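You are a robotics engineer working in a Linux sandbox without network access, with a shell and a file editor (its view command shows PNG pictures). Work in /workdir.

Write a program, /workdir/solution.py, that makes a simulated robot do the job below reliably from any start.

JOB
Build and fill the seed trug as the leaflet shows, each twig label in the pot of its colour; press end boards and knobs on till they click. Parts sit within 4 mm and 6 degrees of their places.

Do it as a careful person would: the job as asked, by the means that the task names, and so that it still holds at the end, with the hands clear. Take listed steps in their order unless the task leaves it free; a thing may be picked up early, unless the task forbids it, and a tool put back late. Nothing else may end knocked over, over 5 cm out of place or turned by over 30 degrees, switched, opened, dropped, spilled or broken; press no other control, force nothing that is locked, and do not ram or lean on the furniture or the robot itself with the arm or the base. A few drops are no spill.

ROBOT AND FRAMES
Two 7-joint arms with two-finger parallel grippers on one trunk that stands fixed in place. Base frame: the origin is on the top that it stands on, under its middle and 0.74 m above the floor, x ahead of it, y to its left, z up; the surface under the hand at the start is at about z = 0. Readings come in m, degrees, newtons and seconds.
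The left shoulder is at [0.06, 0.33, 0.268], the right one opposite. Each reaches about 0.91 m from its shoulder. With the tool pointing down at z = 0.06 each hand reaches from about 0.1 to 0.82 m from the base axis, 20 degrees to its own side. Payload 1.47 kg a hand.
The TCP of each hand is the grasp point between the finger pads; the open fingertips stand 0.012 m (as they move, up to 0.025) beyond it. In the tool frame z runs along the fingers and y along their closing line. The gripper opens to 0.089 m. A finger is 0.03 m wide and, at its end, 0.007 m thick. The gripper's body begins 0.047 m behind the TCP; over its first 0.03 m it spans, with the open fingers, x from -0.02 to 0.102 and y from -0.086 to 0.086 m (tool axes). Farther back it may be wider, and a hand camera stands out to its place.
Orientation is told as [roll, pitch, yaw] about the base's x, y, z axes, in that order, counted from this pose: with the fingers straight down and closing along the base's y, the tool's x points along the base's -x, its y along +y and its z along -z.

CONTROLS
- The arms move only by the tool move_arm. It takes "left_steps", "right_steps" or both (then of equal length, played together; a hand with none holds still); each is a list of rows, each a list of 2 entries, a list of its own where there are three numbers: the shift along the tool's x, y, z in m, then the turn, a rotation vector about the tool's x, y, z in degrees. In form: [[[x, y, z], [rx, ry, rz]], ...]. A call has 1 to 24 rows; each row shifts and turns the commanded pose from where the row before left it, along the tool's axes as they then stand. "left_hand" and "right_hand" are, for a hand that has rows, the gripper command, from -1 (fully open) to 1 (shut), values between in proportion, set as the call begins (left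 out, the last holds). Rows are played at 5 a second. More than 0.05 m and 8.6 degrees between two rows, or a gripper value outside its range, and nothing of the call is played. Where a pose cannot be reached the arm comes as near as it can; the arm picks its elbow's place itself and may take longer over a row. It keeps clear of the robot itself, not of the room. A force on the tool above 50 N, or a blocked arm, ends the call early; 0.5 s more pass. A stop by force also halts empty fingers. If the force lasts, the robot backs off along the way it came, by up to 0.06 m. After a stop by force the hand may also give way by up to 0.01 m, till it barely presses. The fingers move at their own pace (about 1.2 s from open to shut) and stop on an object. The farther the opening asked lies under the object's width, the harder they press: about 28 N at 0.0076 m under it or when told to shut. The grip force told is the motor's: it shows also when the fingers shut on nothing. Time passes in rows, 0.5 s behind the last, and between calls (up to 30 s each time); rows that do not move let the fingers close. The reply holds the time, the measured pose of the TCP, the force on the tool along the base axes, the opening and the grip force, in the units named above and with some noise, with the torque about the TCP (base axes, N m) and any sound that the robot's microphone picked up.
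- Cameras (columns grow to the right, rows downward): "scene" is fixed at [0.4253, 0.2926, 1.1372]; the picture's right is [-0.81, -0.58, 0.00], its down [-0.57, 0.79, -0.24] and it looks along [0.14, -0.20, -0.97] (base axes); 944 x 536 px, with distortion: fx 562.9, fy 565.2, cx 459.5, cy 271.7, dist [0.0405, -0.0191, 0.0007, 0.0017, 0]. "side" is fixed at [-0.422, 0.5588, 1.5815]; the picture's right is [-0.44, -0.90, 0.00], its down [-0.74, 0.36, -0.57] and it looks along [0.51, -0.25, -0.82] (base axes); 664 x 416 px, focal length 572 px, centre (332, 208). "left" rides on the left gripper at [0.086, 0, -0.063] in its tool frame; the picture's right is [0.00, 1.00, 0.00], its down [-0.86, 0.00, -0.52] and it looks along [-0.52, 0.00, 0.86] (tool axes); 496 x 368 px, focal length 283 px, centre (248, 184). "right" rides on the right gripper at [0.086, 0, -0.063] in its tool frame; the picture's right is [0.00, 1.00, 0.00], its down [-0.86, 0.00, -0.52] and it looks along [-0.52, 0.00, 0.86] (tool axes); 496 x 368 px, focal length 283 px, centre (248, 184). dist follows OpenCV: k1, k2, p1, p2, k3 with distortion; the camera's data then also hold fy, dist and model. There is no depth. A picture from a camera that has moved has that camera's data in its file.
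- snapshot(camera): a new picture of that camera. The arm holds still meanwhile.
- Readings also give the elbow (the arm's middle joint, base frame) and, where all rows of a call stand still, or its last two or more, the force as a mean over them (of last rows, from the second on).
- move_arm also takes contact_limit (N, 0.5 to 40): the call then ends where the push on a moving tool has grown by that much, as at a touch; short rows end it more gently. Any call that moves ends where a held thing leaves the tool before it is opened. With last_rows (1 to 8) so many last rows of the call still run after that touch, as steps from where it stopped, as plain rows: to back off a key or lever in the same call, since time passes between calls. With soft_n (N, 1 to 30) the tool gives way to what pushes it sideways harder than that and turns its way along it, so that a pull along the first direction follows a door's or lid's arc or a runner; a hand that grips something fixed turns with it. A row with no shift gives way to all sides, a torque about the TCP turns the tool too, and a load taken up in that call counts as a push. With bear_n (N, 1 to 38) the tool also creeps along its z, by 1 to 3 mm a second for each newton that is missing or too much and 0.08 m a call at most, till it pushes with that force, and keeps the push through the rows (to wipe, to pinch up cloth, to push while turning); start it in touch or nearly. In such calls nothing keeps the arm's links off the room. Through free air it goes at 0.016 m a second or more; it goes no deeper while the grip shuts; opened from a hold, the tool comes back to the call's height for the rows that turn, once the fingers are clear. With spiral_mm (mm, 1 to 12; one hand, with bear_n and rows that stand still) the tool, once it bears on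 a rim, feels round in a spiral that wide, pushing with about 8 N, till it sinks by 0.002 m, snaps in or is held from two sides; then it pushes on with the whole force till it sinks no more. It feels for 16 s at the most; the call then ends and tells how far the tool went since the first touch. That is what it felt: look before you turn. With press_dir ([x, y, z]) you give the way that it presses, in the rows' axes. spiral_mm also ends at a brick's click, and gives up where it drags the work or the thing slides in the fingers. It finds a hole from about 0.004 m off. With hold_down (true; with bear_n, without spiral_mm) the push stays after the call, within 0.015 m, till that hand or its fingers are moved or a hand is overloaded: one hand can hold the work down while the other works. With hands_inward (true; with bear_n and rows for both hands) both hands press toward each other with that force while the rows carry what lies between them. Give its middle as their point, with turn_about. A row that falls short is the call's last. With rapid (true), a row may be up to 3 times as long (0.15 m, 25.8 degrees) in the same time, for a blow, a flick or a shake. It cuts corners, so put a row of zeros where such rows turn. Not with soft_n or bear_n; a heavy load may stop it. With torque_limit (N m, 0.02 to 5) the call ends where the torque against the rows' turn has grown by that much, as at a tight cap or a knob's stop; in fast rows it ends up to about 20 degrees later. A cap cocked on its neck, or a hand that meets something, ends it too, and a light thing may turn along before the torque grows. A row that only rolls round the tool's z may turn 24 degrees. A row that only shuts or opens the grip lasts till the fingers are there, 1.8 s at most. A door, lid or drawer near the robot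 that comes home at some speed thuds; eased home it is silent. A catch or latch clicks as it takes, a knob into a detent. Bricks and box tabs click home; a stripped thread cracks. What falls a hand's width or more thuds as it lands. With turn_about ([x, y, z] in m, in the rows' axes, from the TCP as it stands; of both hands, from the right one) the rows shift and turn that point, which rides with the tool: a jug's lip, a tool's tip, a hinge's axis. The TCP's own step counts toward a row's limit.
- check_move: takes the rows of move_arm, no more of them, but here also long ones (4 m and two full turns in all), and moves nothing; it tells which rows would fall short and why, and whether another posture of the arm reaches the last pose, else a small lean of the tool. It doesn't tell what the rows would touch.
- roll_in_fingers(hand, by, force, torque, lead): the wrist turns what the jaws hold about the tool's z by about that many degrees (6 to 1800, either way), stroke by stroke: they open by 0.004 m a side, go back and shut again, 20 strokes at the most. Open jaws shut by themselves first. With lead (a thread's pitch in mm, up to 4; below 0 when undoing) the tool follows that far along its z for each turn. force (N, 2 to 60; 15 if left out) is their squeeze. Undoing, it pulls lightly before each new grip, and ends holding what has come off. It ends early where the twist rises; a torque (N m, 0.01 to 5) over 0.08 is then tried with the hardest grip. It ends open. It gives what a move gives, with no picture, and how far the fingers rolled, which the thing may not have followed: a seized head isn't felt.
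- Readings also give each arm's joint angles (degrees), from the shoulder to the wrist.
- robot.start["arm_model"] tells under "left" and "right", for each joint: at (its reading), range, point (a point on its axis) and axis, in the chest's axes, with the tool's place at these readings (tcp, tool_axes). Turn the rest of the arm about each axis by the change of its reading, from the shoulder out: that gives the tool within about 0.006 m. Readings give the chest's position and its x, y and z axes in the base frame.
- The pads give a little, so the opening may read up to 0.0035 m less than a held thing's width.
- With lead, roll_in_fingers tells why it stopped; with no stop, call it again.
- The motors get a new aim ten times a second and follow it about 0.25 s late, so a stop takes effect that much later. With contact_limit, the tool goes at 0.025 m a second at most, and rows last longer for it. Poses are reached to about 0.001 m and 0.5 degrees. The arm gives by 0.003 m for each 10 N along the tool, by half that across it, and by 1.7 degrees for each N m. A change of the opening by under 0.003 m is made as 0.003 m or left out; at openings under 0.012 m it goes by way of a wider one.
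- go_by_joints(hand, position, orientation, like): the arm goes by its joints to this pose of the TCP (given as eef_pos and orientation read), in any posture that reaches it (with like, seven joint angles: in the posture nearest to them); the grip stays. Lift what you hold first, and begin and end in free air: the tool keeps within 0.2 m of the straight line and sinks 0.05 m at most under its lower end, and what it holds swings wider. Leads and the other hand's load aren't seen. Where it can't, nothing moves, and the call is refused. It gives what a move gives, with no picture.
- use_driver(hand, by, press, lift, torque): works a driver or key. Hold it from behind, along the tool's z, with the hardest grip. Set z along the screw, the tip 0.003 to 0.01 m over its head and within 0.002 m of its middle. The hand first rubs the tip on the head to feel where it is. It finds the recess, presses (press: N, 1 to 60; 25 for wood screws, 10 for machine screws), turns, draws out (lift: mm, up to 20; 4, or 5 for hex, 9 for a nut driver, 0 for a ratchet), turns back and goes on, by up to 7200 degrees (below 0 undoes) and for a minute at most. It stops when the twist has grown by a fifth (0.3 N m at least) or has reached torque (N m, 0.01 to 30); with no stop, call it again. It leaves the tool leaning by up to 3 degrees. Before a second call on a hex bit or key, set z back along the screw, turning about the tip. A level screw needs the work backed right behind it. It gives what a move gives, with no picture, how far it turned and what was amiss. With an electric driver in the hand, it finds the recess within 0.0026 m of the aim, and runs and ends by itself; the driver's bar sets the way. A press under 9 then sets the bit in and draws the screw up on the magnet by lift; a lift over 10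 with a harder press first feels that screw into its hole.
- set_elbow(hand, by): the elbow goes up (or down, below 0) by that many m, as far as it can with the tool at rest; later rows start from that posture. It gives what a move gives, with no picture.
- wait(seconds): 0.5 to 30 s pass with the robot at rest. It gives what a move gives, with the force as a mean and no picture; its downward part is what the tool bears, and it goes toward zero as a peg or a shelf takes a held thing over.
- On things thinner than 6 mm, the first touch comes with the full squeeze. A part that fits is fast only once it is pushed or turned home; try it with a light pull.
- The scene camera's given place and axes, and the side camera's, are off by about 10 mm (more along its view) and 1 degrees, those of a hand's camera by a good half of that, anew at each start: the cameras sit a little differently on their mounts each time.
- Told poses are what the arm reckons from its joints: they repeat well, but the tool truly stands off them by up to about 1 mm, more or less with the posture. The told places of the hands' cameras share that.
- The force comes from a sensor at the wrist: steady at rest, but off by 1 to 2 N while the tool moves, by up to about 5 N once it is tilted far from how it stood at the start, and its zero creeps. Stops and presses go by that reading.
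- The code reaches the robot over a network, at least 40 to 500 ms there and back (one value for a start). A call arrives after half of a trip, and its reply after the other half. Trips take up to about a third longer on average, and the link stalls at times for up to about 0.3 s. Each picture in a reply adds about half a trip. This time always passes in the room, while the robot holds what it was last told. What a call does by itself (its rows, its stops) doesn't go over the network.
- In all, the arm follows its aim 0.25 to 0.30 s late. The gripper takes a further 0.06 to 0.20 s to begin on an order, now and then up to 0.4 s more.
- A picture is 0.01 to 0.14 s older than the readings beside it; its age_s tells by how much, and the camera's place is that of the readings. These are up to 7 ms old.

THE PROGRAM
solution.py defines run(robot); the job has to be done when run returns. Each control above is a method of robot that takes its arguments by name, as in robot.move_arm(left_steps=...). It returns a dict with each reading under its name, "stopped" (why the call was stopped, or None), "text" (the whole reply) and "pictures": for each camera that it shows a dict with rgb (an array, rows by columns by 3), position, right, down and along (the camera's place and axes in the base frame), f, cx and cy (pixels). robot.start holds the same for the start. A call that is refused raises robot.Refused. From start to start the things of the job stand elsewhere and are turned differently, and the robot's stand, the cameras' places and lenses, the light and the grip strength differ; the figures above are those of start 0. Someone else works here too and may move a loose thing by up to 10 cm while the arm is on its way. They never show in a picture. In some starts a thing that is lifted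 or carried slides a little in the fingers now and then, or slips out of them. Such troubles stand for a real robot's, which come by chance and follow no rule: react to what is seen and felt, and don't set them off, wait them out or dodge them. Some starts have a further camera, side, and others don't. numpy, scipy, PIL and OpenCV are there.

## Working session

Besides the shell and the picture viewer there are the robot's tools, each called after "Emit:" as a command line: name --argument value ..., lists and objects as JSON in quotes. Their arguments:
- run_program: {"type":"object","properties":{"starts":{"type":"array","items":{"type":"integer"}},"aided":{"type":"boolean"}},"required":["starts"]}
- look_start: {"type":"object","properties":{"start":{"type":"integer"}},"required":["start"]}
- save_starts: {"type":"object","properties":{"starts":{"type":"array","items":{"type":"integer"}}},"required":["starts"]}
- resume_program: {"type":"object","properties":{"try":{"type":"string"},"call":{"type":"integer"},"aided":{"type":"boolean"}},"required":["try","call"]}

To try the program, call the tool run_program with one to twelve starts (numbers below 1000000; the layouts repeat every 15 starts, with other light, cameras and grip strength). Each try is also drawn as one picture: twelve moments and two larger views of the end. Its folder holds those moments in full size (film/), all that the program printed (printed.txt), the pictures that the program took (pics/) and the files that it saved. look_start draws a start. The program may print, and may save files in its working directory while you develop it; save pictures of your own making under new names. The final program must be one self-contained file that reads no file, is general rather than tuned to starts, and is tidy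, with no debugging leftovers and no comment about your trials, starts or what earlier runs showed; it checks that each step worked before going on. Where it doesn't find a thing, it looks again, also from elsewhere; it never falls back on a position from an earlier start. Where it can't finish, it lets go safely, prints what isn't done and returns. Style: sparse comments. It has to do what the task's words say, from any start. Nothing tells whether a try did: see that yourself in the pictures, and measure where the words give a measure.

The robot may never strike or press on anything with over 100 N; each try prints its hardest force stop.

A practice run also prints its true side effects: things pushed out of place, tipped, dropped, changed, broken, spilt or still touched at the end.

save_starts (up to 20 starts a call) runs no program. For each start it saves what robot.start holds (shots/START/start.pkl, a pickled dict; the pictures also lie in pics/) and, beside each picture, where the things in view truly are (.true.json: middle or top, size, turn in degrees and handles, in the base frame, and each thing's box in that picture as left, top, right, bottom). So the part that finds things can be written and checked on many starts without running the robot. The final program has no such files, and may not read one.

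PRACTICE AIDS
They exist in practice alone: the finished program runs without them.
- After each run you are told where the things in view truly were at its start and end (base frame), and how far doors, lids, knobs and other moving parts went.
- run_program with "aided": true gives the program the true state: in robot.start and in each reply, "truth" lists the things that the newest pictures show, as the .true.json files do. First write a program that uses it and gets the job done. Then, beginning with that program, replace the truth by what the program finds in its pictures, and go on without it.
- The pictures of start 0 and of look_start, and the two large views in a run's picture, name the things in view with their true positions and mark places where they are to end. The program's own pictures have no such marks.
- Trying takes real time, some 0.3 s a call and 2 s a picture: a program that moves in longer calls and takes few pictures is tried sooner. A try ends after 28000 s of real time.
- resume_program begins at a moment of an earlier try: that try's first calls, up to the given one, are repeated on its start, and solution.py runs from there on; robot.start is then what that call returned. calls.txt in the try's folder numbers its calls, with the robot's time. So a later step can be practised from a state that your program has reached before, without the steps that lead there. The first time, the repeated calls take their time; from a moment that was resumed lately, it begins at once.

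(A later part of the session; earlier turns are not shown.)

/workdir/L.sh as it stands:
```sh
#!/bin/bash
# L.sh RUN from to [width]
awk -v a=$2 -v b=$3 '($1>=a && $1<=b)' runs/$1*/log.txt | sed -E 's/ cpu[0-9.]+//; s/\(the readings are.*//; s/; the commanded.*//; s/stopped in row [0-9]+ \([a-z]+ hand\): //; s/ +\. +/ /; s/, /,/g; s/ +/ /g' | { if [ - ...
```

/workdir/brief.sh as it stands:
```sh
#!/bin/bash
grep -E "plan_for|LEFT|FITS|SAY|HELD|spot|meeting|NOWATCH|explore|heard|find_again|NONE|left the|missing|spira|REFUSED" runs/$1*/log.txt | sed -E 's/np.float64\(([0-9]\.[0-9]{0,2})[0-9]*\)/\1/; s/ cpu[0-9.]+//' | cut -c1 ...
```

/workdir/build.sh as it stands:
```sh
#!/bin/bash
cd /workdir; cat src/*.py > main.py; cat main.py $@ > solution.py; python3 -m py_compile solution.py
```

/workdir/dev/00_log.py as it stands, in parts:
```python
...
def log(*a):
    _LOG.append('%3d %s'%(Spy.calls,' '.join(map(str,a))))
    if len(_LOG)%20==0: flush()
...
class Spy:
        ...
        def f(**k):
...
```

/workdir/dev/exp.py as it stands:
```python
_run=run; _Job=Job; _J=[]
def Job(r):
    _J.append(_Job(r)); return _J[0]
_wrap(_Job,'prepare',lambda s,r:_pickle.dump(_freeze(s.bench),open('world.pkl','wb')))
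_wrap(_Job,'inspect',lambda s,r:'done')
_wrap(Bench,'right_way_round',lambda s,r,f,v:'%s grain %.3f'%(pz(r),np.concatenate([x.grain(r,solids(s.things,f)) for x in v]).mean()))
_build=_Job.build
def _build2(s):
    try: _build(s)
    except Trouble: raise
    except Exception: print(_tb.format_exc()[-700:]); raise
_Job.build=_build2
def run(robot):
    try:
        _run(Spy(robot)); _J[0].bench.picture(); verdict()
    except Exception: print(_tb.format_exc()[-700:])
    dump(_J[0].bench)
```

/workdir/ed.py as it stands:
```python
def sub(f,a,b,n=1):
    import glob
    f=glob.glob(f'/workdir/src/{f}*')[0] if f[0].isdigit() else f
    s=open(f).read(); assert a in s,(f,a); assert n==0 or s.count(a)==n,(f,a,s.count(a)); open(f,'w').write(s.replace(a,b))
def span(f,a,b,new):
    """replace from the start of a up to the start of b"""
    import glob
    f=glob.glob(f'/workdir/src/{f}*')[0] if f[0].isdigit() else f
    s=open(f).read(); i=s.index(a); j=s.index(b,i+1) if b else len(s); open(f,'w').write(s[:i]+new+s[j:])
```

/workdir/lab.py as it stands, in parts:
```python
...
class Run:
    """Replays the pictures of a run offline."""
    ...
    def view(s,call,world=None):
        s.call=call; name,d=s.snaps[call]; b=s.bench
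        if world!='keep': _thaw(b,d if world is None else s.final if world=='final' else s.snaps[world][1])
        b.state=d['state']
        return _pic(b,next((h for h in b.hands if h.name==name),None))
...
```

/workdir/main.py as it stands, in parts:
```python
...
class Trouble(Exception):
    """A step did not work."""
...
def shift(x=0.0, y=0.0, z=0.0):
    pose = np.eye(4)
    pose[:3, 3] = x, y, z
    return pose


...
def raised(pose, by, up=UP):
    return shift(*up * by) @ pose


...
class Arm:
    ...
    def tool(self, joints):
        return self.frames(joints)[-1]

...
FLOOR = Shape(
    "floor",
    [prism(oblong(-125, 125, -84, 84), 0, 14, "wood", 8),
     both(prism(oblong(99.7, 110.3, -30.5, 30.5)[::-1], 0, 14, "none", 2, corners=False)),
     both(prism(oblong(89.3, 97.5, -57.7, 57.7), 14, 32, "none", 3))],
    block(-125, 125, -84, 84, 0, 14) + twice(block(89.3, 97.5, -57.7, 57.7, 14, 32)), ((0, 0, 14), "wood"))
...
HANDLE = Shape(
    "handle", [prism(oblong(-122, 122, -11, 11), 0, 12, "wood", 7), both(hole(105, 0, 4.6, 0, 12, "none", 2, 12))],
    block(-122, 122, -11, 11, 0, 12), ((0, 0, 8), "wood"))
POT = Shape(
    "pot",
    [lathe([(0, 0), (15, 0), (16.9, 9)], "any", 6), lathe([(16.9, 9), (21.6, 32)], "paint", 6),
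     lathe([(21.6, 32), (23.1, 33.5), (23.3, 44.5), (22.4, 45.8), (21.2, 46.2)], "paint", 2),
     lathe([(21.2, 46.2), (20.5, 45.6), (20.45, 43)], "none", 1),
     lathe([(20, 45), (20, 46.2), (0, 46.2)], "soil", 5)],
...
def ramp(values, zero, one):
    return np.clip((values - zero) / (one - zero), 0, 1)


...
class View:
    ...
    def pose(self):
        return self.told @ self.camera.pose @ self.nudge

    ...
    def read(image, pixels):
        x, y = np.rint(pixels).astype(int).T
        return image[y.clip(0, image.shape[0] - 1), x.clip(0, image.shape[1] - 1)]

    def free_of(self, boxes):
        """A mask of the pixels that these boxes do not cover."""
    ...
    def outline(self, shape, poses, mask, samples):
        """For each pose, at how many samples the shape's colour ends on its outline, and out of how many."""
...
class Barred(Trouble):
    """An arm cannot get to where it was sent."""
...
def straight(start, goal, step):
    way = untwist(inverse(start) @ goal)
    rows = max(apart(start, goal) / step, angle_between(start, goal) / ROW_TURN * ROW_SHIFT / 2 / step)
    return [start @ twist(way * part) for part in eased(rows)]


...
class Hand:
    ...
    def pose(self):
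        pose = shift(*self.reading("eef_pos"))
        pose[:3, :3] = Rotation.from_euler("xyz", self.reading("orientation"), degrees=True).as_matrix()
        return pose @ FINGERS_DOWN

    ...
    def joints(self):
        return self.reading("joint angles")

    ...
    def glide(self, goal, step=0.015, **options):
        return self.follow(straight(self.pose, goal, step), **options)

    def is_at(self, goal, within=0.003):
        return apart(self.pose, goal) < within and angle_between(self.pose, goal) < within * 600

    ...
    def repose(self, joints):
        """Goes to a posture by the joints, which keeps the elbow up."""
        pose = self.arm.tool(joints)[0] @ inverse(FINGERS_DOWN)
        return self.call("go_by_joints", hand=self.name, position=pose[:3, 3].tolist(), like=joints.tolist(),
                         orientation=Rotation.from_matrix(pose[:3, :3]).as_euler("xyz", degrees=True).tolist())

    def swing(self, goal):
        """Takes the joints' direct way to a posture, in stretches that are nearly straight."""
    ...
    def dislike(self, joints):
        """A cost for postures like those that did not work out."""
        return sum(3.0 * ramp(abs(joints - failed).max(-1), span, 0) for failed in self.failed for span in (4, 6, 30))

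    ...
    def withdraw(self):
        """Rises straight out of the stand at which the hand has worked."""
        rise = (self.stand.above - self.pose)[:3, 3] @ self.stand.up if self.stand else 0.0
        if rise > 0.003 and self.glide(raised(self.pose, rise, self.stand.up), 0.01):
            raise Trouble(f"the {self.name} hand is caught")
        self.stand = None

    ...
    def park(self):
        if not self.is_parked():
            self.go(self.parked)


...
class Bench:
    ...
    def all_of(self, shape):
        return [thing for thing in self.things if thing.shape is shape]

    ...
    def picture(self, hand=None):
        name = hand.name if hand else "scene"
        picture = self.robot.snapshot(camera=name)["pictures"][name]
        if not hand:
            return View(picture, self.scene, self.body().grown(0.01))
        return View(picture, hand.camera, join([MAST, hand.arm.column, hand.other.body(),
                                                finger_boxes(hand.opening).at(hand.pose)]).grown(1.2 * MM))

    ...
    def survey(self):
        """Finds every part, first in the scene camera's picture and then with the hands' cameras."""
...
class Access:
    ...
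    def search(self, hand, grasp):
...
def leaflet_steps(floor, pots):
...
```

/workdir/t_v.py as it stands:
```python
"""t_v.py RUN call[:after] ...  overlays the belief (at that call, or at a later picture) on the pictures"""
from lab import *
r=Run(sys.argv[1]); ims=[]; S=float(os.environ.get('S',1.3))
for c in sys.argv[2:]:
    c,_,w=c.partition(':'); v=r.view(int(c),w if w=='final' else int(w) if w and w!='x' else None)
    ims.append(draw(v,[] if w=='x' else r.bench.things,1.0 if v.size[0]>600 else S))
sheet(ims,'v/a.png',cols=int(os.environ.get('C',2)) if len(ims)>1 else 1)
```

```bash
cd /workdir && Q=1 ./L.sh 042_start107 438 456 260; echo; python3 - <<'E'
import glob,re,collections
n=0; M=[]
for d in sorted(glob.glob('runs/0[34]*_start*')):
    try: L=open(d+'/log.txt').read().split('\n')
    except: continue
    prev={}
    for l in L:
        m=re.search(r'^\s*(\d+)\s+\. (\w+) (\w) .* q \[(.*?)\] (miss\d+)?',l)
        if not m: continue
        q=eval('['+m[4]+']')
        if m[5]:
            n+=1; k=int(m[5][4:])
            if k>14: M.append((k,d[5:],m[1],m[3],prev.get(m[3]),q))
        prev[m[3]]=q
print(n,len(M))
for x in sorted(M,reverse=True)[:22]: print(*x)
E
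```

```text
438 move r 1 right=1 t999 [236.1,38.5,98.6] F [-0.3,0.2,-0.5] w9.2 q [60,0,4,140,0,40,-5] 
439 move r 11 t1002 [237.2,38.9,168.6] F [0.1,0.4,-0.4] w9.2 q [60,-7,5,135,1,52,-5] 
440 PIC right
440 HELD red label slide [-0.4 -0.1 3.1 | 0.0 -2.6 -0.0] sup [[0.92,50.0]]
441 go_b l 0 t1006 [480.4,436.0,221.9] F [0.2,0.2,-0.9] w55.6 q [8,-2,-22,119,-1,69,14] miss23 
442 go_b l 0 t1009 [224.2,698.0,276.5] F [0.6,0.2,-0.6] w55.6 q [-62,-6,-4,114,0,82,0] miss4 
443 go_b r 0 t1012 [237.9,39.0,409.7] F [-0.3,0.4,-0.6] w9.2 q [57,-11,6,99,1,92,-6] miss2 
444 go_b r 0 t1014 [553.6,-11.6,192.8] F [0.0,0.2,-0.7] w9.2 q [32,22,1,94,0,61,-9] miss1 
445 move l 1 left_=-1 t1016 [224.1,698.0,276.4] F [0.5,0.1,-0.6] w88.3 q [-62,-6,-4,114,0,82,0] 
446 go_b l 0 t1019 [604.1,603.6,146.3] F [-0.5,-0.5,-1.5] w88.3 q [-25,18,-4,125,-26,1,2] miss1 
447 go_b l 0 t1023 [506.0,71.5,149.1] F [0.8,1.0,-2.7] w88.3 q [-61,79,66,150,-34,-30,-63] miss71 
448 go_b l 0 t1024 [490.9,57.0,67.4] F [-0.3,1.0,-0.2] w88.3 q [-37,66,45,145,-40,-50,-41] miss14 stopped (left hand): the force on the tool passed its limit at 75 N 
449 go_b l 0 t1032 [518.1,122.1,295.2] F [1.4,1.1,-2.5] w88.3 q [-2,26,-5,118,-88,-79,37] miss1 
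450 go_b l 0 t1034 [518.5,122.2,135.4] F [1.0,1.0,-2.5] w88.3 q [-2,50,-4,117,-82,-81,14] miss2 
451 PIC left
452 PIC right
452 HELD red label slide [3.2 0.0 -4.9 | -0.1 -0.0 -0.0] sup [[0.85,47.0],[0.73,48.0]] carrier [-0.6 -1.3 -0.0 | 0.0 -0.0 -0.1] [[0.37,41.0],[0.78,18.0]]
453 move r 12 conta=6 t1039 [552.7,-12.9,158.1] F [0.0,0.3,-0.7] w9.2 q [32,26,1,94,0,60,-9] 
454 PIC left
455 PIC right
455 HELD red label slide [1.9 0.0 7.6 | 0.0 0.4 -0.0] sup [[0.77,52.0],[0.79,47.0]] carrier [-0.1 -0.5 0.0 | -0.0 0.0 0.0] [[0.56,39.0],[0.94,17.0]]
456 move r 8 conta=6 t1044 [552.9,-11.4,170.0] F [-0.1,-0.1,-0.7] w9.2 q [32,26,1,92,0,63,-9] 

18130 422
188 035_start61 81 r [14, -32, 3, 119, -20, 91, -56] [67, -32, 19, 103, 146, -88, 64]
188 030_start46 116 r [14, -32, 2, 119, -20, 91, -56] [67, -32, 19, 103, 146, -88, 64]
183 042_start106 601 r [10, -34, 4, 123, -18, 87, -57] [65, -35, 20, 110, 147, -84, 66]
183 038_start76 579 r [11, -34, 2, 122, -18, 88, -57] [65, -35, 20, 110, 147, -84, 66]
183 030_start46 623 r [10, -34, 3, 123, -18, 87, -58] [65, -35, 20, 110, 147, -84, 66]
182 030_start55 563 l [-7, -31, 4, 121, -16, 81, -62] [36, -27, 23, 100, 150, -79, 58]
173 038_start76 580 r [65, -35, 20, 110, 147, -84, 66] [63, -32, -2, 115, -127, 0, 153]
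172 042_start106 602 r [65, -35, 20, 110, 147, -84, 66] [62, -33, -2, 115, -126, 0, 153]
171 030_start46 624 r [65, -35, 20, 110, 147, -84, 66] [60, -33, -1, 115, -125, 0, 152]
139 032_start11 749 l [0, -30, 2, 122, -12, 74, -70] [-12, -45, 30, 99, -150, -72, -6]
135 032_start0 883 r [132, -44, 6, 162, -16, 75, -53] [11, -48, -24, 94, 50, 158, -114]
131 031_start10 804 r [-75, -27, 14, 101, -99, -22, -56] [60, -49, 5, 111, -136, 78, -139]
112 031_start4 446 l [62, -1, -25, 146, -32, -25, -1] [101, -86, -74, 167, 21, 1, -4]
101 031_start13 274 l [22, 17, 3, 118, -1, -4, 48] [130, -83, -82, 156, 0, -17, 10]
98 031_start4 491 l [42, 17, -1, 118, -30, -18, 13] [-38, 82, 88, 83, -171, -37, -1]
97 032_start13 140 r [68, -28, 6, 155, -26, 49, -91] [174, -52, -2, 100, -9, 153, -14]
79 030_start57 290 l [-47, -24, 32, 98, -126, -76, -60] [29, 6, -32, 78, -137, -15, 9]
71 042_start107 447 l [-25, 18, -4, 125, -26, 1, 2] [-61, 79, 66, 150, -34, -30, -63]
70 039_start87 664 r [11, -2, 12, 144, 34, 1, 32] [-25, 14, 70, 160, 18, -69, -17]
70 039_start102 581 r [11, -1, 12, 144, 35, 1, 31] [-24, 14, 70, 159, 18, -68, -18]
64 031_start10 299 r [-38, 48, 6, 91, -1, -6, -40] [-98, 82, 59, 132, -57, -28, -42]
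58 042_start112 677 r [37, 14, 2, 127, -1, 40, 32] [47, 19, -1, 109, 1, 51, 27]
```

```bash
cd /workdir && sed -n 446,450p runs/042_start107/calls.txt | cut -c1-400; ls runs/042_start107
```

```text
446 1032.4 s go_by_joints
447 1033.9 s go_by_joints
448 1034.2 s snapshot
449 1034.7 s snapshot
450 1039.3 s move_arm
calls.txt
film
film.png
log.txt
pics
printed.txt
snaps.pkl
solution.py
truth.pkl
world.pkl
```

```bash
cd /workdir && cat > t_miss.py <<'E'
import glob,re,collections,sys
n=0; M=[]
for d in sorted(glob.glob('runs/0[345]*_start*')):
    if int(d[5:8])<int(sys.argv[1]): continue
    try: L=open(d+'/log.txt').read().split('\n')
    except: continue
    prev={}; pm={}
    for l in L:
        m=re.search(r'^\s*(\d+)\s+\. (\w+) (\w) .*? (\[.*?\]) F .* q \[(.*?)\] (miss\d+)?',l)
        if not m: continue
        q=eval('['+m[5]+']')
        if m[6]:
            n+=1; k=int(m[6][4:])
            if k>int(sys.argv[2]): M.append((k,d[5:],m[1],m[3],str(prev.get(m[3])).replace(' ',''),str(q).replace(' ',''),str([round(x) for x in eval(m[4])]).replace(' ',''),'STOP' if 'stopped' in l else ''))
        prev[m[3]]=q
print(n,len(M))
for x in sorted(M,reverse=True)[:int(sys.argv[3])]: print(*x)
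E
python3 t_miss.py 36 28 45; grep -l "passed its limit" runs/0[34]*/log.txt | while read f; do echo $f $(grep "passed its limit" $f | grep -o "^ *[0-9]* \|go_b\|move\|at [0-9]* N" | tr '\n' ' '); done | tail -20
```

```text
7913 18
183 042_start106 601 r [10,-34,4,123,-18,87,-57] [65,-35,20,110,147,-84,66] [182,-147,501] 
183 038_start76 579 r [11,-34,2,122,-18,88,-57] [65,-35,20,110,147,-84,66] [181,-146,501] 
173 038_start76 580 r [65,-35,20,110,147,-84,66] [63,-32,-2,115,-127,0,153] [240,103,657] 
172 042_start106 602 r [65,-35,20,110,147,-84,66] [62,-33,-2,115,-126,0,153] [243,102,657] 
71 042_start107 447 l [-25,18,-4,125,-26,1,2] [-61,79,66,150,-34,-30,-63] [506,72,149] 
70 039_start87 664 r [11,-2,12,144,34,1,32] [-25,14,70,160,18,-69,-17] [461,-47,275] 
70 039_start102 581 r [11,-1,12,144,35,1,31] [-24,14,70,159,18,-68,-18] [462,-46,275] 
58 042_start112 677 r [37,14,2,127,-1,40,32] [47,19,-1,109,1,51,27] [438,56,132] STOP
47 036_start82 447 r [-28,-1,21,107,40,57,47] [5,0,48,131,81,5,95] [438,83,232] 
46 039_start97 440 r [-28,-1,22,107,40,57,48] [5,1,49,131,80,4,96] [435,88,232] 
46 036_start82 418 r [-29,-1,20,106,38,65,43] [2,-1,46,131,76,20,87] [416,97,232] 
43 039_start97 411 r [-25,-1,17,106,38,64,44] [6,0,43,130,76,20,87] [415,101,232] 
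37 039_start92 20 l [1,1,19,137,-56,2,-30] [19,-1,37,117,-20,63,-85] [376,-27,243] 
36 038_start83 425 l [-18,2,32,127,68,35,80] [-13,0,36,132,78,28,77] [538,79,211] 
33 039_start102 614 r [10,-29,6,108,-18,98,-61] [113,-46,13,99,-50,130,-105] [128,-203,621] 
33 036_start75 636 r [71,2,-18,126,-15,83,109] [49,1,-32,122,41,54,83] [504,-92,227] 
31 038_start83 399 l [-41,-2,14,121,35,59,39] [-18,2,32,127,68,35,80] [576,127,232] 
29 039_start92 12 l [-30,-3,8,120,12,66,49] [-7,-1,29,127,23,49,98] [478,104,189] 
runs/039_start116/log.txt 680 move at 50 N
runs/042_start107/log.txt 448 go_b at 75 N
runs/042_start113/log.txt 26 go_b at 54 N
```

```bash
cd /workdir && python3 - <<'E'
import glob,re,collections,numpy as np
Q=[]; legs=[]
for d in sorted(glob.glob('runs/0[34]*_start*')):
    if int(d[5:8])<36: continue
    try: L=open(d+'/log.txt').read().split('\n')
    except: continue
    prev={}; fresh={}
    for l in L:
        m=re.search(r'^\s*(\d+)\s+\. (\w+) (\w) .*? (\[.*?\]) F .* q \[(.*?)\] (miss\d+)?',l)
        if m:
            q=eval('['+m[5]+']')
            if m[6] and m[3] in prev: legs.append((min(prev[m[3]][5],q[5]),int(m[6][4:])))
            prev[m[3]]=q; fresh[m[3]]=True
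        m=re.search(r'PIC (l|r)',l)
        if m and fresh.get(m[1]): Q.append(prev[m[1]][5]); fresh[m[1]]=False
Q=np.array(Q); print(len(Q),np.histogram(Q,[-180,-60,-30,-10,0,10,20,30,180])[0])
legs=np.array(legs)
for a,b in ((-180,-30),(-30,-10),(-10,10),(10,25),(25,180)):
    s=legs[(legs[:,0]>=a)&(legs[:,0]<b),1]; print(a,b,len(s),(s>20).sum(),(s>40).sum())
E
./brief.sh 042_start109 200 | head -60
```

```text
6005 [  24   27   24   11   41  106  178 5594]
-180 -30 172 7 6
-30 -10 48 2 1
-10 10 98 6 2
10 25 243 3 2
25 180 7348 80 1
 28 plan_for end board left tilt 0 cost 1.0 (521.6 -93.2 17.7 y3.2 l0.0) 
 41 HELD end board slide [1.2 -0.1 1.3 | -0.1 -0.1 0.0] sup [[0.91, 34.0]]
 49 HELD end board slide [1.1 -0.2 -0.5 | -0.2 0.0 -0.1] sup [[0.99, 81.0], [0.91, 34.0]] carrier [-1.2 0.2 -0.1 | 0.0 -0.0 -0.1] [[1.0, 32.0], [1.0, 103.0]]
 52 HELD end board slide [1.1 0.1 -0.6 | -0.1 0.0 -0.1] sup [[0.95, 85.0], [0.88, 34.0]] carrier [0.0 0.2 -0.1 | 0.0 -0.0 0.0] [[1.0, 32.0], [1.0, 74.0]]
 53 insert LEFT [0.1 0.1 -2.0 | -0.2 -0.0 -0.3]
 56   . move l 8 bear_=21 soft_=1.5 t150 [580.5, 33.8, 127.4] F [-3.0, 1.8, 20.5] w9.9 q [31, 30, -1, 92, 1, 58, 120]  heard: snap
 60 FITS end board True [-0.0 -0.3 0.5 | -0.1 0.2 0.0]
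 60 plan_for end board right tilt 0 cost 0.4 (524.5 -147.5 17.6 y3.1 l0.0) 
 72 HELD end board slide [1.3 -0.0 -0.2 | -0.0 -0.8 -0.0] sup [[0.92, 38.0]]
 83 HELD end board slide [-0.2 -0.5 -0.8 | -0.1 0.3 -0.1] sup [[0.89, 83.0], [0.97, 36.0]] carrier [0.8 0.2 -0.1 | 0.0 -0.0 -0.1] [[0.98, 54.0], [1.0, 91.0]]
 86 HELD end board slide [0.7 -0.7 -0.7 | -0.0 0.0 -0.1] sup [[0.95, 77.0], [1.0, 38.0]] carrier [-0.1 -0.1 -0.0 | -0.0 -0.0 0.0] [[0.97, 31.0], [1.0, 56.0]]
 87 insert LEFT [0.3 0.3 -1.5 | 0.2 0.2 0.2]
 90   . move r 8 bear_=21 soft_=1.5 t217 [370.0, 30.4, 115.1] F [-2.1, -1.7, 21.3] w9.9 q [45, 10, 4, 125, -1, 45, -41]  heard: snap
 94 FITS end board True [0.0 -0.0 0.1 | -0.0 0.3 0.1]
 94 plan_for slat left tilt 0 cost 1.3 (209.7 -124.3 11.9 y12.6 l0.0) 
109 HELD slat slide [0.2 -0.4 0.1 | 0.0 -0.0 -0.1] sup [[1.0, 24.0]]
119 HELD slat slide [0.3 0.1 0.5 | 0.1 -0.1 -0.0] sup [[0.99, 88.0], [0.96, 23.0]] carrier [-0.1 -0.0 0.2 | -0.0 -0.0 0.1] [[0.96, 118.0], [1.0, 41.0]]
122 HELD slat slide [0.3 0.1 0.6 | 0.2 -0.1 -0.1] sup [[0.88, 88.0], [0.74, 23.0]] carrier [-0.1 -0.0 0.1 | -0.0 -0.0 0.0] [[0.92, 167.0], [0.96, 46.0]]
124 insert LEFT [0.5 0.5 -0.6 | -0.0 0.1 0.1]
128 FITS slat True [-0.5 -0.3 0.4 | -0.8 -0.0 0.0]
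128 plan_for slat left tilt 0 cost 1.3 (197.9 -73.1 12.0 y12.7 l0.0) 
139 HELD slat slide [-0.0 -0.1 -0.3 | 0.0 -0.4 -0.1] sup [[1.0, 22.0]]
145 HELD slat slide [1.0 0.2 -0.3 | 0.1 -0.2 -0.0] sup [[0.99, 79.0], [1.0, 20.0]] carrier [-0.9 -0.1 0.1 | 0.0 0.0 0.0] [[0.92, 118.0], [0.61, 69.0]]
148 HELD slat slide [1.3 -0.2 -0.5 | 0.1 -0.2 -0.1] sup [[0.96, 69.0], [0.91, 22.0]] carrier [0.0 0.2 0.1 | 0.0 -0.0 0.0] [[0.94, 115.0], [0.6, 50.0]]
150 insert LEFT [0.6 0.3 -0.9 | 0.2 -0.0 -0.2]
154 FITS slat True [-0.0 -0.3 0.7 | -0.9 -0.0 0.2]
154 plan_for pot plate right tilt 8 cost 0.9 (743.1 -70.0 8.8 y168.0 l0.0) 
163 HELD pot plate slide [-0.8 -0.0 -0.1 | -0.0 0.3 0.0] sup [[0.92, 88.0]]
171 find_again slat rack True (203.4 -95.8 -0.0 y12.3 l0.0)
171 HELD pot plate slide [-1.0 0.2 -0.2 | 0.0 0.0 -0.1] sup [[0.84, 122.0], [0.95, 88.0]] carrier [0.4 0.7 -0.0 | -0.0 -0.0 0.1] [[0.81, 191.0], [0.76, 88.0]]
174 HELD pot plate slide [-1.1 -0.2 -0.8 | -0.1 -0.1 -0.1] sup [[0.87, 148.0], [0.99, 87.0]] carrier [-0.1 0.2 0.0 | -0.0 0.0 -0.0] [[0.8, 191.0], [0.83, 81.0]]
178 HELD pot plate slide [-1.4 -0.1 -0.5 | -0.1 -0.2 -0.1] sup [[0.93, 167.0], [0.92, 87.0]] carrier [0.1 0.3 0.0 | -0.0 -0.0 0.0] [[0.94, 119.0], [0.04, 28.0]]
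180 insert LEFT [0.7 -0.5 0.4 | -0.1 -0.0 0.1]
184 FITS pot plate True [-0.7 -0.4 -0.3 | 0.0 0.1 0.1]
184 plan_for red pot right tilt 30 cost 4.1 (843.5 -239.5 0.0 y3.9 l0.0) 
194 HELD red pot slide [-1.3 -0.1 0.9 | 0.0 0.2 0.0] sup [[1.0, 18.0]]
200 HELD red pot slide [-1.9 -0.1 0.8 | 0.0 0.2 -0.0] sup [[0.94, 32.0], [1.0, 18.0]] carrier [-0.2 0.2 -0.0 | 0.0 0.0 -0.0] [[0.88, 295.0], [0.88, 159.0]]
203 HELD red pot slide [-1.7 0.0 0.9 | -0.0 -0.6 0.0] sup [[0.83, 36.0], [0.94, 18.0]] carrier [-0.0 0.2 0.0 | -0.0 0.0 0.1] [[0.89, 276.0], [0.83, 110.0]]
205 insert LEFT [0.8 0.2 0.3 | -0.0 0.1 -0.0]
209 FITS red pot True [-1.8 -0.2 1.1 | -0.4 1.0 -0.0]
209 plan_for yellow pot left tilt 0 cost 1.3 (433.5 292.2 0.2 y-1.1 l0.0) 
218 HELD yellow pot slide [0.3 -0.2 0.1 | -0.0 0.4 0.0] sup [[0.87, 47.0]]
229 HELD yellow pot slide [-0.4 -0.6 0.2 | 0.0 0.6 -0.0] sup [[0.97, 33.0], [0.86, 50.0]] carrier [-0.1 -1.0 -0.1 | -0.0 0.0 0.0] [[0.93, 347.0], [0.88, 236.0]]
232 HELD yellow pot slide [-0.2 -0.4 0.3 | 0.0 0.5 0.0] sup [[0.97, 34.0], [0.9, 50.0]] carrier [0.1 0.2 -0.0 | -0.0 0.0 0.0] [[0.93, 312.0], [0.92, 205.0]]
234 insert LEFT [-0.5 0.5 -0.5 | 0.2 0.1 -0.0]
238 FITS yellow pot True [-1.0 0.3 0.8 | -0.4 1.6 -0.0]
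238 plan_for blue pot right tilt 20 cost 3.8 (129.4 195.2 0.1 y-1.9 l0.0) 
243 find_again blue pot True (135.7 194.4 0.1 y1.1 l0.0)
243 plan_for blue pot right tilt 20 cost 3.6 (135.6 194.4 0.1 y1.1 l0.0) 
251 HELD blue pot slide [-0.2 0.0 0.1 | 0.1 0.6 -0.0] sup [[0.95, 37.0]]
260 HELD blue pot slide [0.6 0.1 0.9 | -0.0 -0.7 -0.0] sup [[0.84, 32.0], [0.92, 40.0]] carrier [-0.2 0.1 0.1 | -0.0 -0.0 0.2] [[0.85, 299.0], [0.95, 147.0]]
263 HELD blue pot slide [-0.5 -0.2 0.3 | 0.0 0.8 -0.0] sup [[0.83, 35.0], [0.73, 41.0]] carrier [-0.4 0.2 0.1 | -0.1 0.0 0.1] [[0.79, 284.0], [0.9, 123.0]]
266 HELD blue pot slide [-0.2 -0.0 0.9 | 0.1 1.0 -0.0] sup [[0.77, 35.0], [0.71, 38.0]] carrier [-0.1 0.0 0.1 | -0.0 -0.0 -0.1] [[0.82, 284.0], [0.9, 124.0]]
267 insert LEFT [0.4 0.2 -0.4 | -0.0 -0.2 0.0]
274 FITS blue pot True [-0.3 -0.3 0.2 | 0.1 0.5 -0.0]
274 plan_for purple pot right tilt 0 cost 2.9 (334.7 213.0 0.3 y4.5 l0.0) 
285 HELD purple pot slide [0.5 0.0 2.4 | 0.0 -1.3 -0.0] sup [[0.96, 47.0]]
290 HELD purple pot slide [-0.3 -0.2 1.8 | 0.0 -0.6 -0.0] sup [[0.56, 32.0], [0.84, 49.0]] carrier [0.4 0.6 -0.0 | 0.0 -0.0 0.1] [[0.81, 390.0], [0.82, 218.0]]
293 HELD purple pot slide [-1.2 -0.2 0.5 | 0.1 1.7 -0.0] sup [[1.0, 33.0], [0.89, 28.0]] carrier [0.2 0.1 -0.1 | -0.0 0.0 -0.0] [[0.8, 350.0], [0.88, 139.0]]
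296 HELD purple pot slide [-1.9 0.2 0.9 | 0.1 1.6 -0.0] sup [[0.92, 36.0], [0.85, 27.0]] carrier [0.2 -0.0 -0.1 | -0.0 0.0 0.0] [[0.82, 347.0], [0.86, 151.0]]
```

```bash
cd /workdir && python3 - <<'E'
from ed import sub
sub('50','''        """Takes the joints' direct way to a posture, in stretches that are nearly straight."""''','''        """Takes the joints' direct way to a posture, in nearly straight stretches; False if it ends in another."""''')
sub('50','''            self.swing(postures.mean(0))
            self.swing(goal)
        elif abs(goal''','''            return self.swing(postures.mean(0)) and self.swing(goal)
        if abs(goal''')
sub('50','''                raise Trouble(f"the {self.name} arm was stopped on its way: {stopped}")

    def go(self, joints, make_room=True, thorough=True):
        """Goes to a posture by a free way; the other arm makes room if it has to."""
        self.withdraw()
        other = self.other
''','''                raise Trouble(f"the {self.name} arm was stopped on its way: {stopped}")
        return abs(goal - self.joints).max() < 24

    def clear_way(self, joints, make_room, thorough):
        """A free way to a posture; the other arm makes room if it has to."""
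        other = self.other
''')
sub('50','''        for posture in way:
            self.swing(posture)
''','''        return way

    def go(self, joints, make_room=True, thorough=True):
        """Goes to a posture, and plans anew wherever the arm takes another posture than it was given."""
        self.withdraw()
        for _ in range(5):
            way = self.clear_way(joints, make_room, thorough)
            if all(map(self.swing, way)) or self.is_at(self.arm.tool(joints)[0], 0.01):
                return
        raise Barred(f"the {self.name} arm does not keep to its way")
''')
sub('60','''        bonus /= 1 + hand.dislike(joints)
''','''        bonus /= 1 + hand.dislike(joints) + ramp(joints[:, 5], 20, 5)
''')
sub('60','''        for hand in self.hands:
            hand.glide(raised(hand.pose, max(0.4 - hand.pose[2, 3], 0.01)), 0.03)
            hand.repose(hand.aloft)
            hand.repose(hand.parked)
        overview = self.picture()
''','''        for hand in self.hands:
            hand.park()
        self.things, self.berth = [], 0.045
        overview = self.picture()
''')
sub('80','''        self.bench.survey()
        self.steps = leaflet_steps(self.bench.all_of(FLOOR)[0], {pot.colour: pot for pot in self.bench.all_of(POT)})
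''','''        bench = self.bench
        for hand in bench.hands:
            hand.glide(raised(hand.pose, max(0.4 - hand.pose[2, 3], 0.01)), 0.03)
            hand.repose(hand.aloft)
            hand.repose(hand.parked)
        for _ in range(3):
            try:
                bench.survey()
                break
            except Trouble as trouble:
                print(f"survey: {trouble}")
        else:
            raise Trouble("the parts could not be surveyed")
        self.steps = leaflet_steps(bench.all_of(FLOOR)[0], {pot.colour: pot for pot in bench.all_of(POT)})
''')
E
./build.sh dev/00_log.py dev/exp.py; cat runs/042_start109/printed.txt | cut -c1-200; ./brief.sh 042_start109 170 | grep -A45 "plan_for handle" | head -48
```

```text
blue pot: the blue pot is not where it was
handle: the handle does not sit right
handle: the handle is not where it was
handle: the handle is not where it was
handle: the handle is not where it was
handle: no way to take the handle
handle: no way to take the handle
handle: no way to take the handle
Stopped: gave up on the handle.
Not done: handle, knob, knob.
TRUE board x0, slat x2 1.5/0, plate x1 1.0/0, b pot x6 5.9/13, label x6 14.9/20, andle x0, knob x0
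real 2613 s cpu 1220 s
518 plan_for handle left tilt 20 cost 1.4 (777.9 69.8 -0.4 y2.9 l0.0) 
527 HELD handle slide [-0.8 -0.2 0.1 | 0.0 -0.3 -0.0] sup [[1.0, 25.0]]
540 HELD handle slide [-3.7 -0.3 -1.4 | 0.0 -0.3 -0.1] sup [[0.79, 75.0], [0.92, 26.0]] carrier [0.7 -1.0 0.1 | -0.0 0.0 -0.1] [[0.78, 572.0], [0.72, 346.0]]
543 HELD handle slide [-8.8 -0.5 -3.2 | 0.2 -0.1 -0.1] sup [[0.71, 75.0], [0.96, 25.0]] carrier [0.1 -0.7 -0.0 | 0.0 0.0 0.1] [[0.8, 572.0], [0.79, 367.0]]
546 HELD handle slide [-8.7 -0.3 -3.5 | 0.1 -0.3 -0.1] sup [[0.73, 75.0], [1.0, 26.0]] carrier [-0.2 0.3 0.0 | 0.0 0.0 -0.1] [[0.8, 573.0], [0.76, 348.0]]
548 insert LEFT [-0.4 0.1 2.7 | -0.0 -0.6 -0.1]
567 spot handle n2 0.34 (548.9 37.7 70.0 y-176.4 l105.5) None
569 spot handle n3 0.23 (588.1 -99.3 11.0 y166.5 l90.0) None
572 find_again slat rack False (203.5 -98.5 0.0 y12.7 l0.0)
572 find_again label holder False (203.1 39.7 -0.1 y166.2 l0.1)
572 spot handle n4 0.16 (546.4 32.5 69.7 y-177.2 l109.1) None
575 find_again slat rack False (203.5 -98.5 0.0 y12.7 l0.0)
583 spot handle n2 0.40 (723.2 -6.8 11.0 y168.0 l90.0) None
587 find_again leaflet False (507.8 -296.3 -0.3 y-178.7 l0.1)
587 spot handle n3 0.35 (738.5 2.2 11.0 y-12.0 l90.0) None
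593 spot handle n4 0.42 (684.3 -129.4 11.0 y168.0 l90.0) None
601 spot handle n5 0.34 (683.4 -128.7 10.9 y167.9 l90.0) None
611 spot handle n2 0.41 (615.9 401.0 0.0 y-179.9 l0.0) None
616 spot handle n3 0.28 (612.5 400.8 -0.0 y-179.9 l0.0) None
618 spot handle n4 0.53 (663.5 391.8 11.0 y0.2 l90.0) None
620 spot handle n5 0.49 (541.4 391.1 6.3 y-179.8 l167.9) None
622 spot handle n6 0.46 (644.3 393.3 -0.6 y0.2 l0.0) None
624 spot handle n7 0.46 (525.7 394.6 -3.1 y0.2 l14.1) None
627 find_again leaflet False (505.5 -302.1 -0.3 y-176.4 l0.1)
629 find_again leaflet False (505.5 -302.1 -0.3 y-176.4 l0.1)
635 spot handle n2 0.50 (730.0 -7.8 11.0 y167.9 l90.0) None
638 spot handle n3 0.45 (717.4 -5.6 11.0 y168.0 l90.0) None
640 spot handle n4 0.45 (717.3 -5.8 11.0 y168.0 l90.0) None
643 spot handle n5 0.42 (732.4 -9.1 11.0 y168.0 l90.0) None
646 spot handle n6 0.34 (731.0 -11.1 8.9 y168.0 l73.2) None
653 find_again slat rack False (203.5 -98.5 0.0 y12.7 l0.0)
660 spot handle n2 0.65 (282.4 394.0 10.9 y0.1 l90.0) None
662 spot handle n3 0.50 (183.3 382.4 13.6 y0.0 l114.9) None
664 spot handle n4 0.49 (211.3 392.0 11.9 y-179.9 l92.4) None
666 spot handle n5 0.54 (242.3 392.0 11.1 y0.1 l90.0) None
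668 spot handle n6 0.38 (199.8 391.1 7.8 y0.2 l161.2) None
678 spot handle n2 0.39 (726.4 5.2 11.1 y-11.9 l90.0) None
680 spot handle n3 0.41 (836.0 -37.4 -0.1 y77.8 l0.0) None
683 spot handle n4 0.42 (703.1 -119.8 9.5 y-12.1 l74.4) None
686 spot handle n5 0.41 (729.7 -9.1 11.1 y167.9 l90.0) None
691 spot handle n6 0.39 (699.7 -131.2 12.4 y-12.1 l105.7) None
699 spot handle n2 0.66 (189.6 -400.8 10.9 y0.2 l90.0) None
702 spot handle n3 0.34 (50.4 -427.2 0.2 y-179.9 l0.0) None
704 find_again leaflet False (507.5 -299.9 -0.3 y-178.3 l0.1)
704 spot handle n4 0.56 (49.8 -422.1 -0.0 y-179.8 l0.0) None
706 spot handle n5 0.51 (225.3 -422.2 -0.1 y0.1 l0.0) None
--
765 plan_for handle left tilt 90 cost 4.2 (599.7 389.5 10.9 y-180.0 l90.0) 
```

```bash
cd /workdir && ./L.sh 042_start109 538 562 190 | grep -v PIC; C=3 S=1.2 python3 t_v.py 042_start109 539:542 542:545 545:552 540 543 546 | tail -3; grep -n "PIC" runs/042_start109/log.txt | awk '$1>0' | sed -n '/5[345][0-9] PIC/p' | awk '{print $2,$4}' | tr '\n' ' '
```

```text
538 go_b r 0 t1075 [474.3,-126.6,278.1] F [-0.2,-0.7,0.4] w88.7 miss2 
540 HELD handle slide [-3.7 -0.3 -1.4 | 0.0 -0.3 -0.1] sup [[0.79,75.0],[0.92,26.0]] carrier [0.7 -1.0 0.1 | -0.0 0.0 -0.1] [[0.78,572.0],[0.72,346.0]]
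541 move l 10 conta=6 t1080 [471.2,32.7,184.6] F [0.1,0.3,-0.6] w22.0 
543 HELD handle slide [-8.8 -0.5 -3.2 | 0.2 -0.1 -0.1] sup [[0.71,75.0],[0.96,25.0]] carrier [0.1 -0.7 -0.0 | 0.0 0.0 0.1] [[0.8,572.0],[0.79,367.0]]
544 move l 6 conta=6 t1084 [475.4,33.8,183.9] F [0.2,0.1,-0.8] w22.0 
546 HELD handle slide [-8.7 -0.3 -3.5 | 0.1 -0.3 -0.1] sup [[0.73,75.0],[1.0,26.0]] carrier [-0.2 0.3 0.0 | 0.0 0.0 -0.1] [[0.8,573.0],[0.76,348.0]]
547 move l 5 conta=6 t1087 [476.7,33.1,184.3] F [0.2,0.1,-0.7] w22.0 
548 move l 19 conta=5 t1092 [476.9,33.4,153.6] F [0.1,-0.5,1.2] w22.0 
548 insert LEFT [-0.4 0.1 2.7 | -0.0 -0.6 -0.1]
549 move l 1 left_=0.3 t1093 [476.8,33.5,153.6] F [0.1,0.2,-0.1] w30.7 
550 move l 9 t1096 [476.7,33.3,206.6] F [0.1,0.1,-0.2] w30.7 
553 go_b l 0 t1100 [503.1,465.8,235.2] F [0.3,-0.8,0.2] w30.7 miss5 
554 go_b l 0 t1102 [224.1,697.4,277.1] F [0.5,-0.4,-0.2] w30.7 miss3 
555 go_b r 0 t1104 [490.9,-29.6,237.5] F [-0.1,-0.5,0.5] w88.7 miss6 
558 go_b r 0 t1109 [465.1,30.1,198.3] F [0.4,-0.4,0.4] w88.7 miss2 
560 move l 1 left_=-1 t1113 [224.2,698.8,276.3] F [0.3,-0.5,-0.5] w88.3 
561 go_b r 0 t1114 [465.2,30.3,358.5] F [0.6,-0.4,0.3] w88.7 miss1 
562 go_b r 0 t1117 [524.5,-429.5,336.4] F [0.7,0.0,0.5] w88.7 miss23 
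PIC  PIC  PIC  PIC  PIC  PIC  PIC  PIC  PIC  PIC  PIC  
```

```bash
cd /workdir && C=3 S=1.3 python3 t_v.py 042_start109 539:542 545:551 546:551 551:x 552:x 559:x
```

```text
(no output)
```

View /workdir/v/a.png

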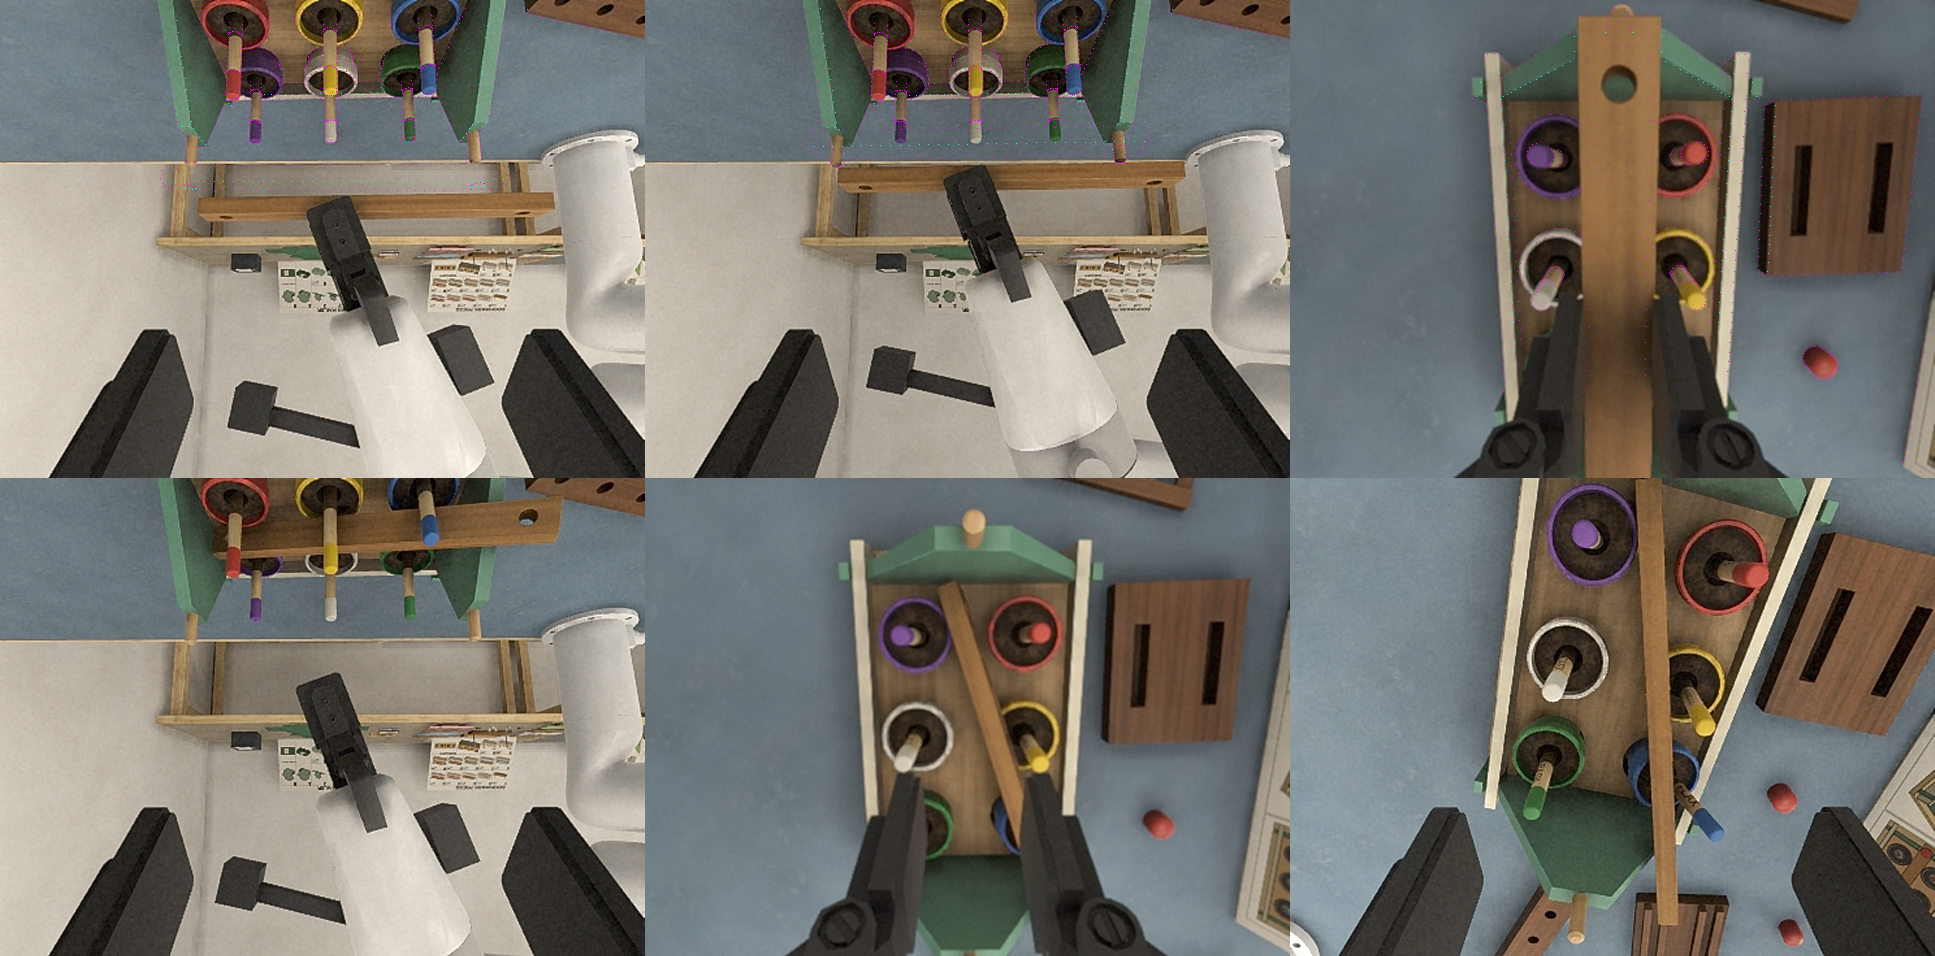

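```bash
cd /workdir && cat > t_h9.py <<'E'
from lab import *
r=Run('042_start109')
for cs in ((527,),(539,540),(542,543),(545,546)):
    V=[r.view(c) for c in cs]; b=r.bench; h=next(h for h in b.hands if h.held); t=h.held
    slides=np.arange(-.06,.061,.004)
    for v in V:
        poses=np.array([t.pose@shift(s) for s in slides]); f,n=v.outline(HANDLE,poses,v.free_of(v.body),None)
        s=f-.6*n; print(cs,np.round(s-s[len(s)//2]).astype(int),round(f.max()),round(n.mean()))
E
python3 t_h9.py; python3 - <<'E'
import glob,re,collections
C=collections.Counter(); N=[]
for d in sorted(glob.glob('runs/0[34]*_start*')):
    if int(d[5:8])<35: continue
    try: L=open(d+'/log.txt').read().split('\n')
    except: continue
    name=None
    for i,l in enumerate(L):
        m=re.search(r'HELD (.*?) slide',l)
        if m: name=m[1].split()[-1]
        if 'insert LEFT' in l:
            p=L[i-1]; t='TOUCH' in p or 'bear' in p; C[name,t]+=1
            if not t: N.append((d[5:],l.split()[0],name,re.search(r'F (\[.*?\])',p)[1],l.split('LEFT')[1].split('|')[0]))
print(sorted(C.items()))
for x in [n for n in N if n[2] in('handle','knob','board')][:25]: print(*x)
E
```

```text
(527,) [-1  0 -1 -1 -1 -1  0 -1  0 -1 -1  0 -1  0 -1  0 -1 -1  0 -1  0 -1  0 -1
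  0 -4 -5 -4 -5 -4 -7] 22 41
(539, 540) [-16 -14 -15 -13 -12 -12  -8  -8  -6  -7  -6  -4  -4   0  -2   0   1   3
   3   1   2   3   5   5   4   1  -1   1   0   1  -1] 57 72
(539, 540) [ 2  1  2  0  1  1  0  2  0  2  0  1  1  0  2  0  2  0  2  1  1  2  0  2
  2 -2 -2 -4 -2 -3 -4] 12 41
(542, 543) [-15 -16 -12 -12 -12 -10 -10  -7  -8  -5  -5  -5  -3  -4   0   0   7   6
   2   1   3   5   6   7   2   1   0   0   0   0   0] 62 72
(542, 543) [-1  0  0  0  1  0  1 -1  0  0  0  1  0  1 -1  0  0  0  1 -1  1 -1  0  0
 -2 -2 -5 -4 -5 -5 -4] 12 41
(545, 546) [-18 -17 -16 -14 -14 -12 -10 -10  -9  -9  -8  -7  -5  -3  -3   0   3   2
   1   0   3   2   3   0  -3  -1  -4  -2  -3  -4  -4] 61 72
(545, 546) [ 2 -1  0  0  0  1 -1  2 -1  0  0  0  1 -1  2  0  0  0 -1  1 -1  0  0 -3
 -3 -5 -2 -5 -5 -4 -6] 13 40
[(('board', True), 92), (('handle', False), 16), (('handle', True), 32), (('knob', True), 92), (('label', False), 15), (('label', True), 256), (('plate', False), 15), (('plate', True), 39), (('pot', False), 21), (('pot', True), 258), (('slat', True), 92)]
035_start61 536 handle [0.0, -1.0, 3.2]  [-0.1 -1.0 0.9 
035_start67 608 handle [-0.6, -0.7, 4.2]  [-0.4 -0.4 0.2 
035_start68 569 handle [-0.3, -1.8, 3.3]  [-0.6 -0.4 0.6 
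035_start72 68 handle [-0.6, 1.0, 11.2]  [0.9 -2.5 -0.0 
036_start77 620 handle [-1.3, -1.0, 2.9]  [0.5 0.2 0.2 
036_start81 534 handle [0.8, 0.2, 2.8]  [0.3 -0.3 0.0 
036_start82 568 handle [1.1, 0.8, 3.6]  [-0.0 -0.1 0.0 
038_start83 563 handle [-1.2, -1.5, 4.0]  [-0.3 -0.1 0.3 
038_start90 599 handle [0.0, -0.8, 1.1]  [0.8 -0.1 0.6 
039_start104 618 handle [-0.7, 0.1, 3.8]  [0.5 0.6 -0.0 
039_start92 640 handle [0.6, 0.1, 1.1]  [-1.3 0.1 1.3 
039_start97 557 handle [-0.9, -1.1, 3.7]  [0.1 -0.1 0.4 
042_start107 627 handle [-1.3, -0.8, 2.9]  [0.2 -0.2 -0.0 
042_start108 533 handle [-0.9, 0.7, 3.1]  [0.1 -0.7 0.4 
042_start109 548 handle [0.1, -0.5, 1.2]  [-0.4 0.1 2.7 
042_start112 662 handle [-0.1, -0.3, 2.6]  [0.2 -0.3 -0.0 
```

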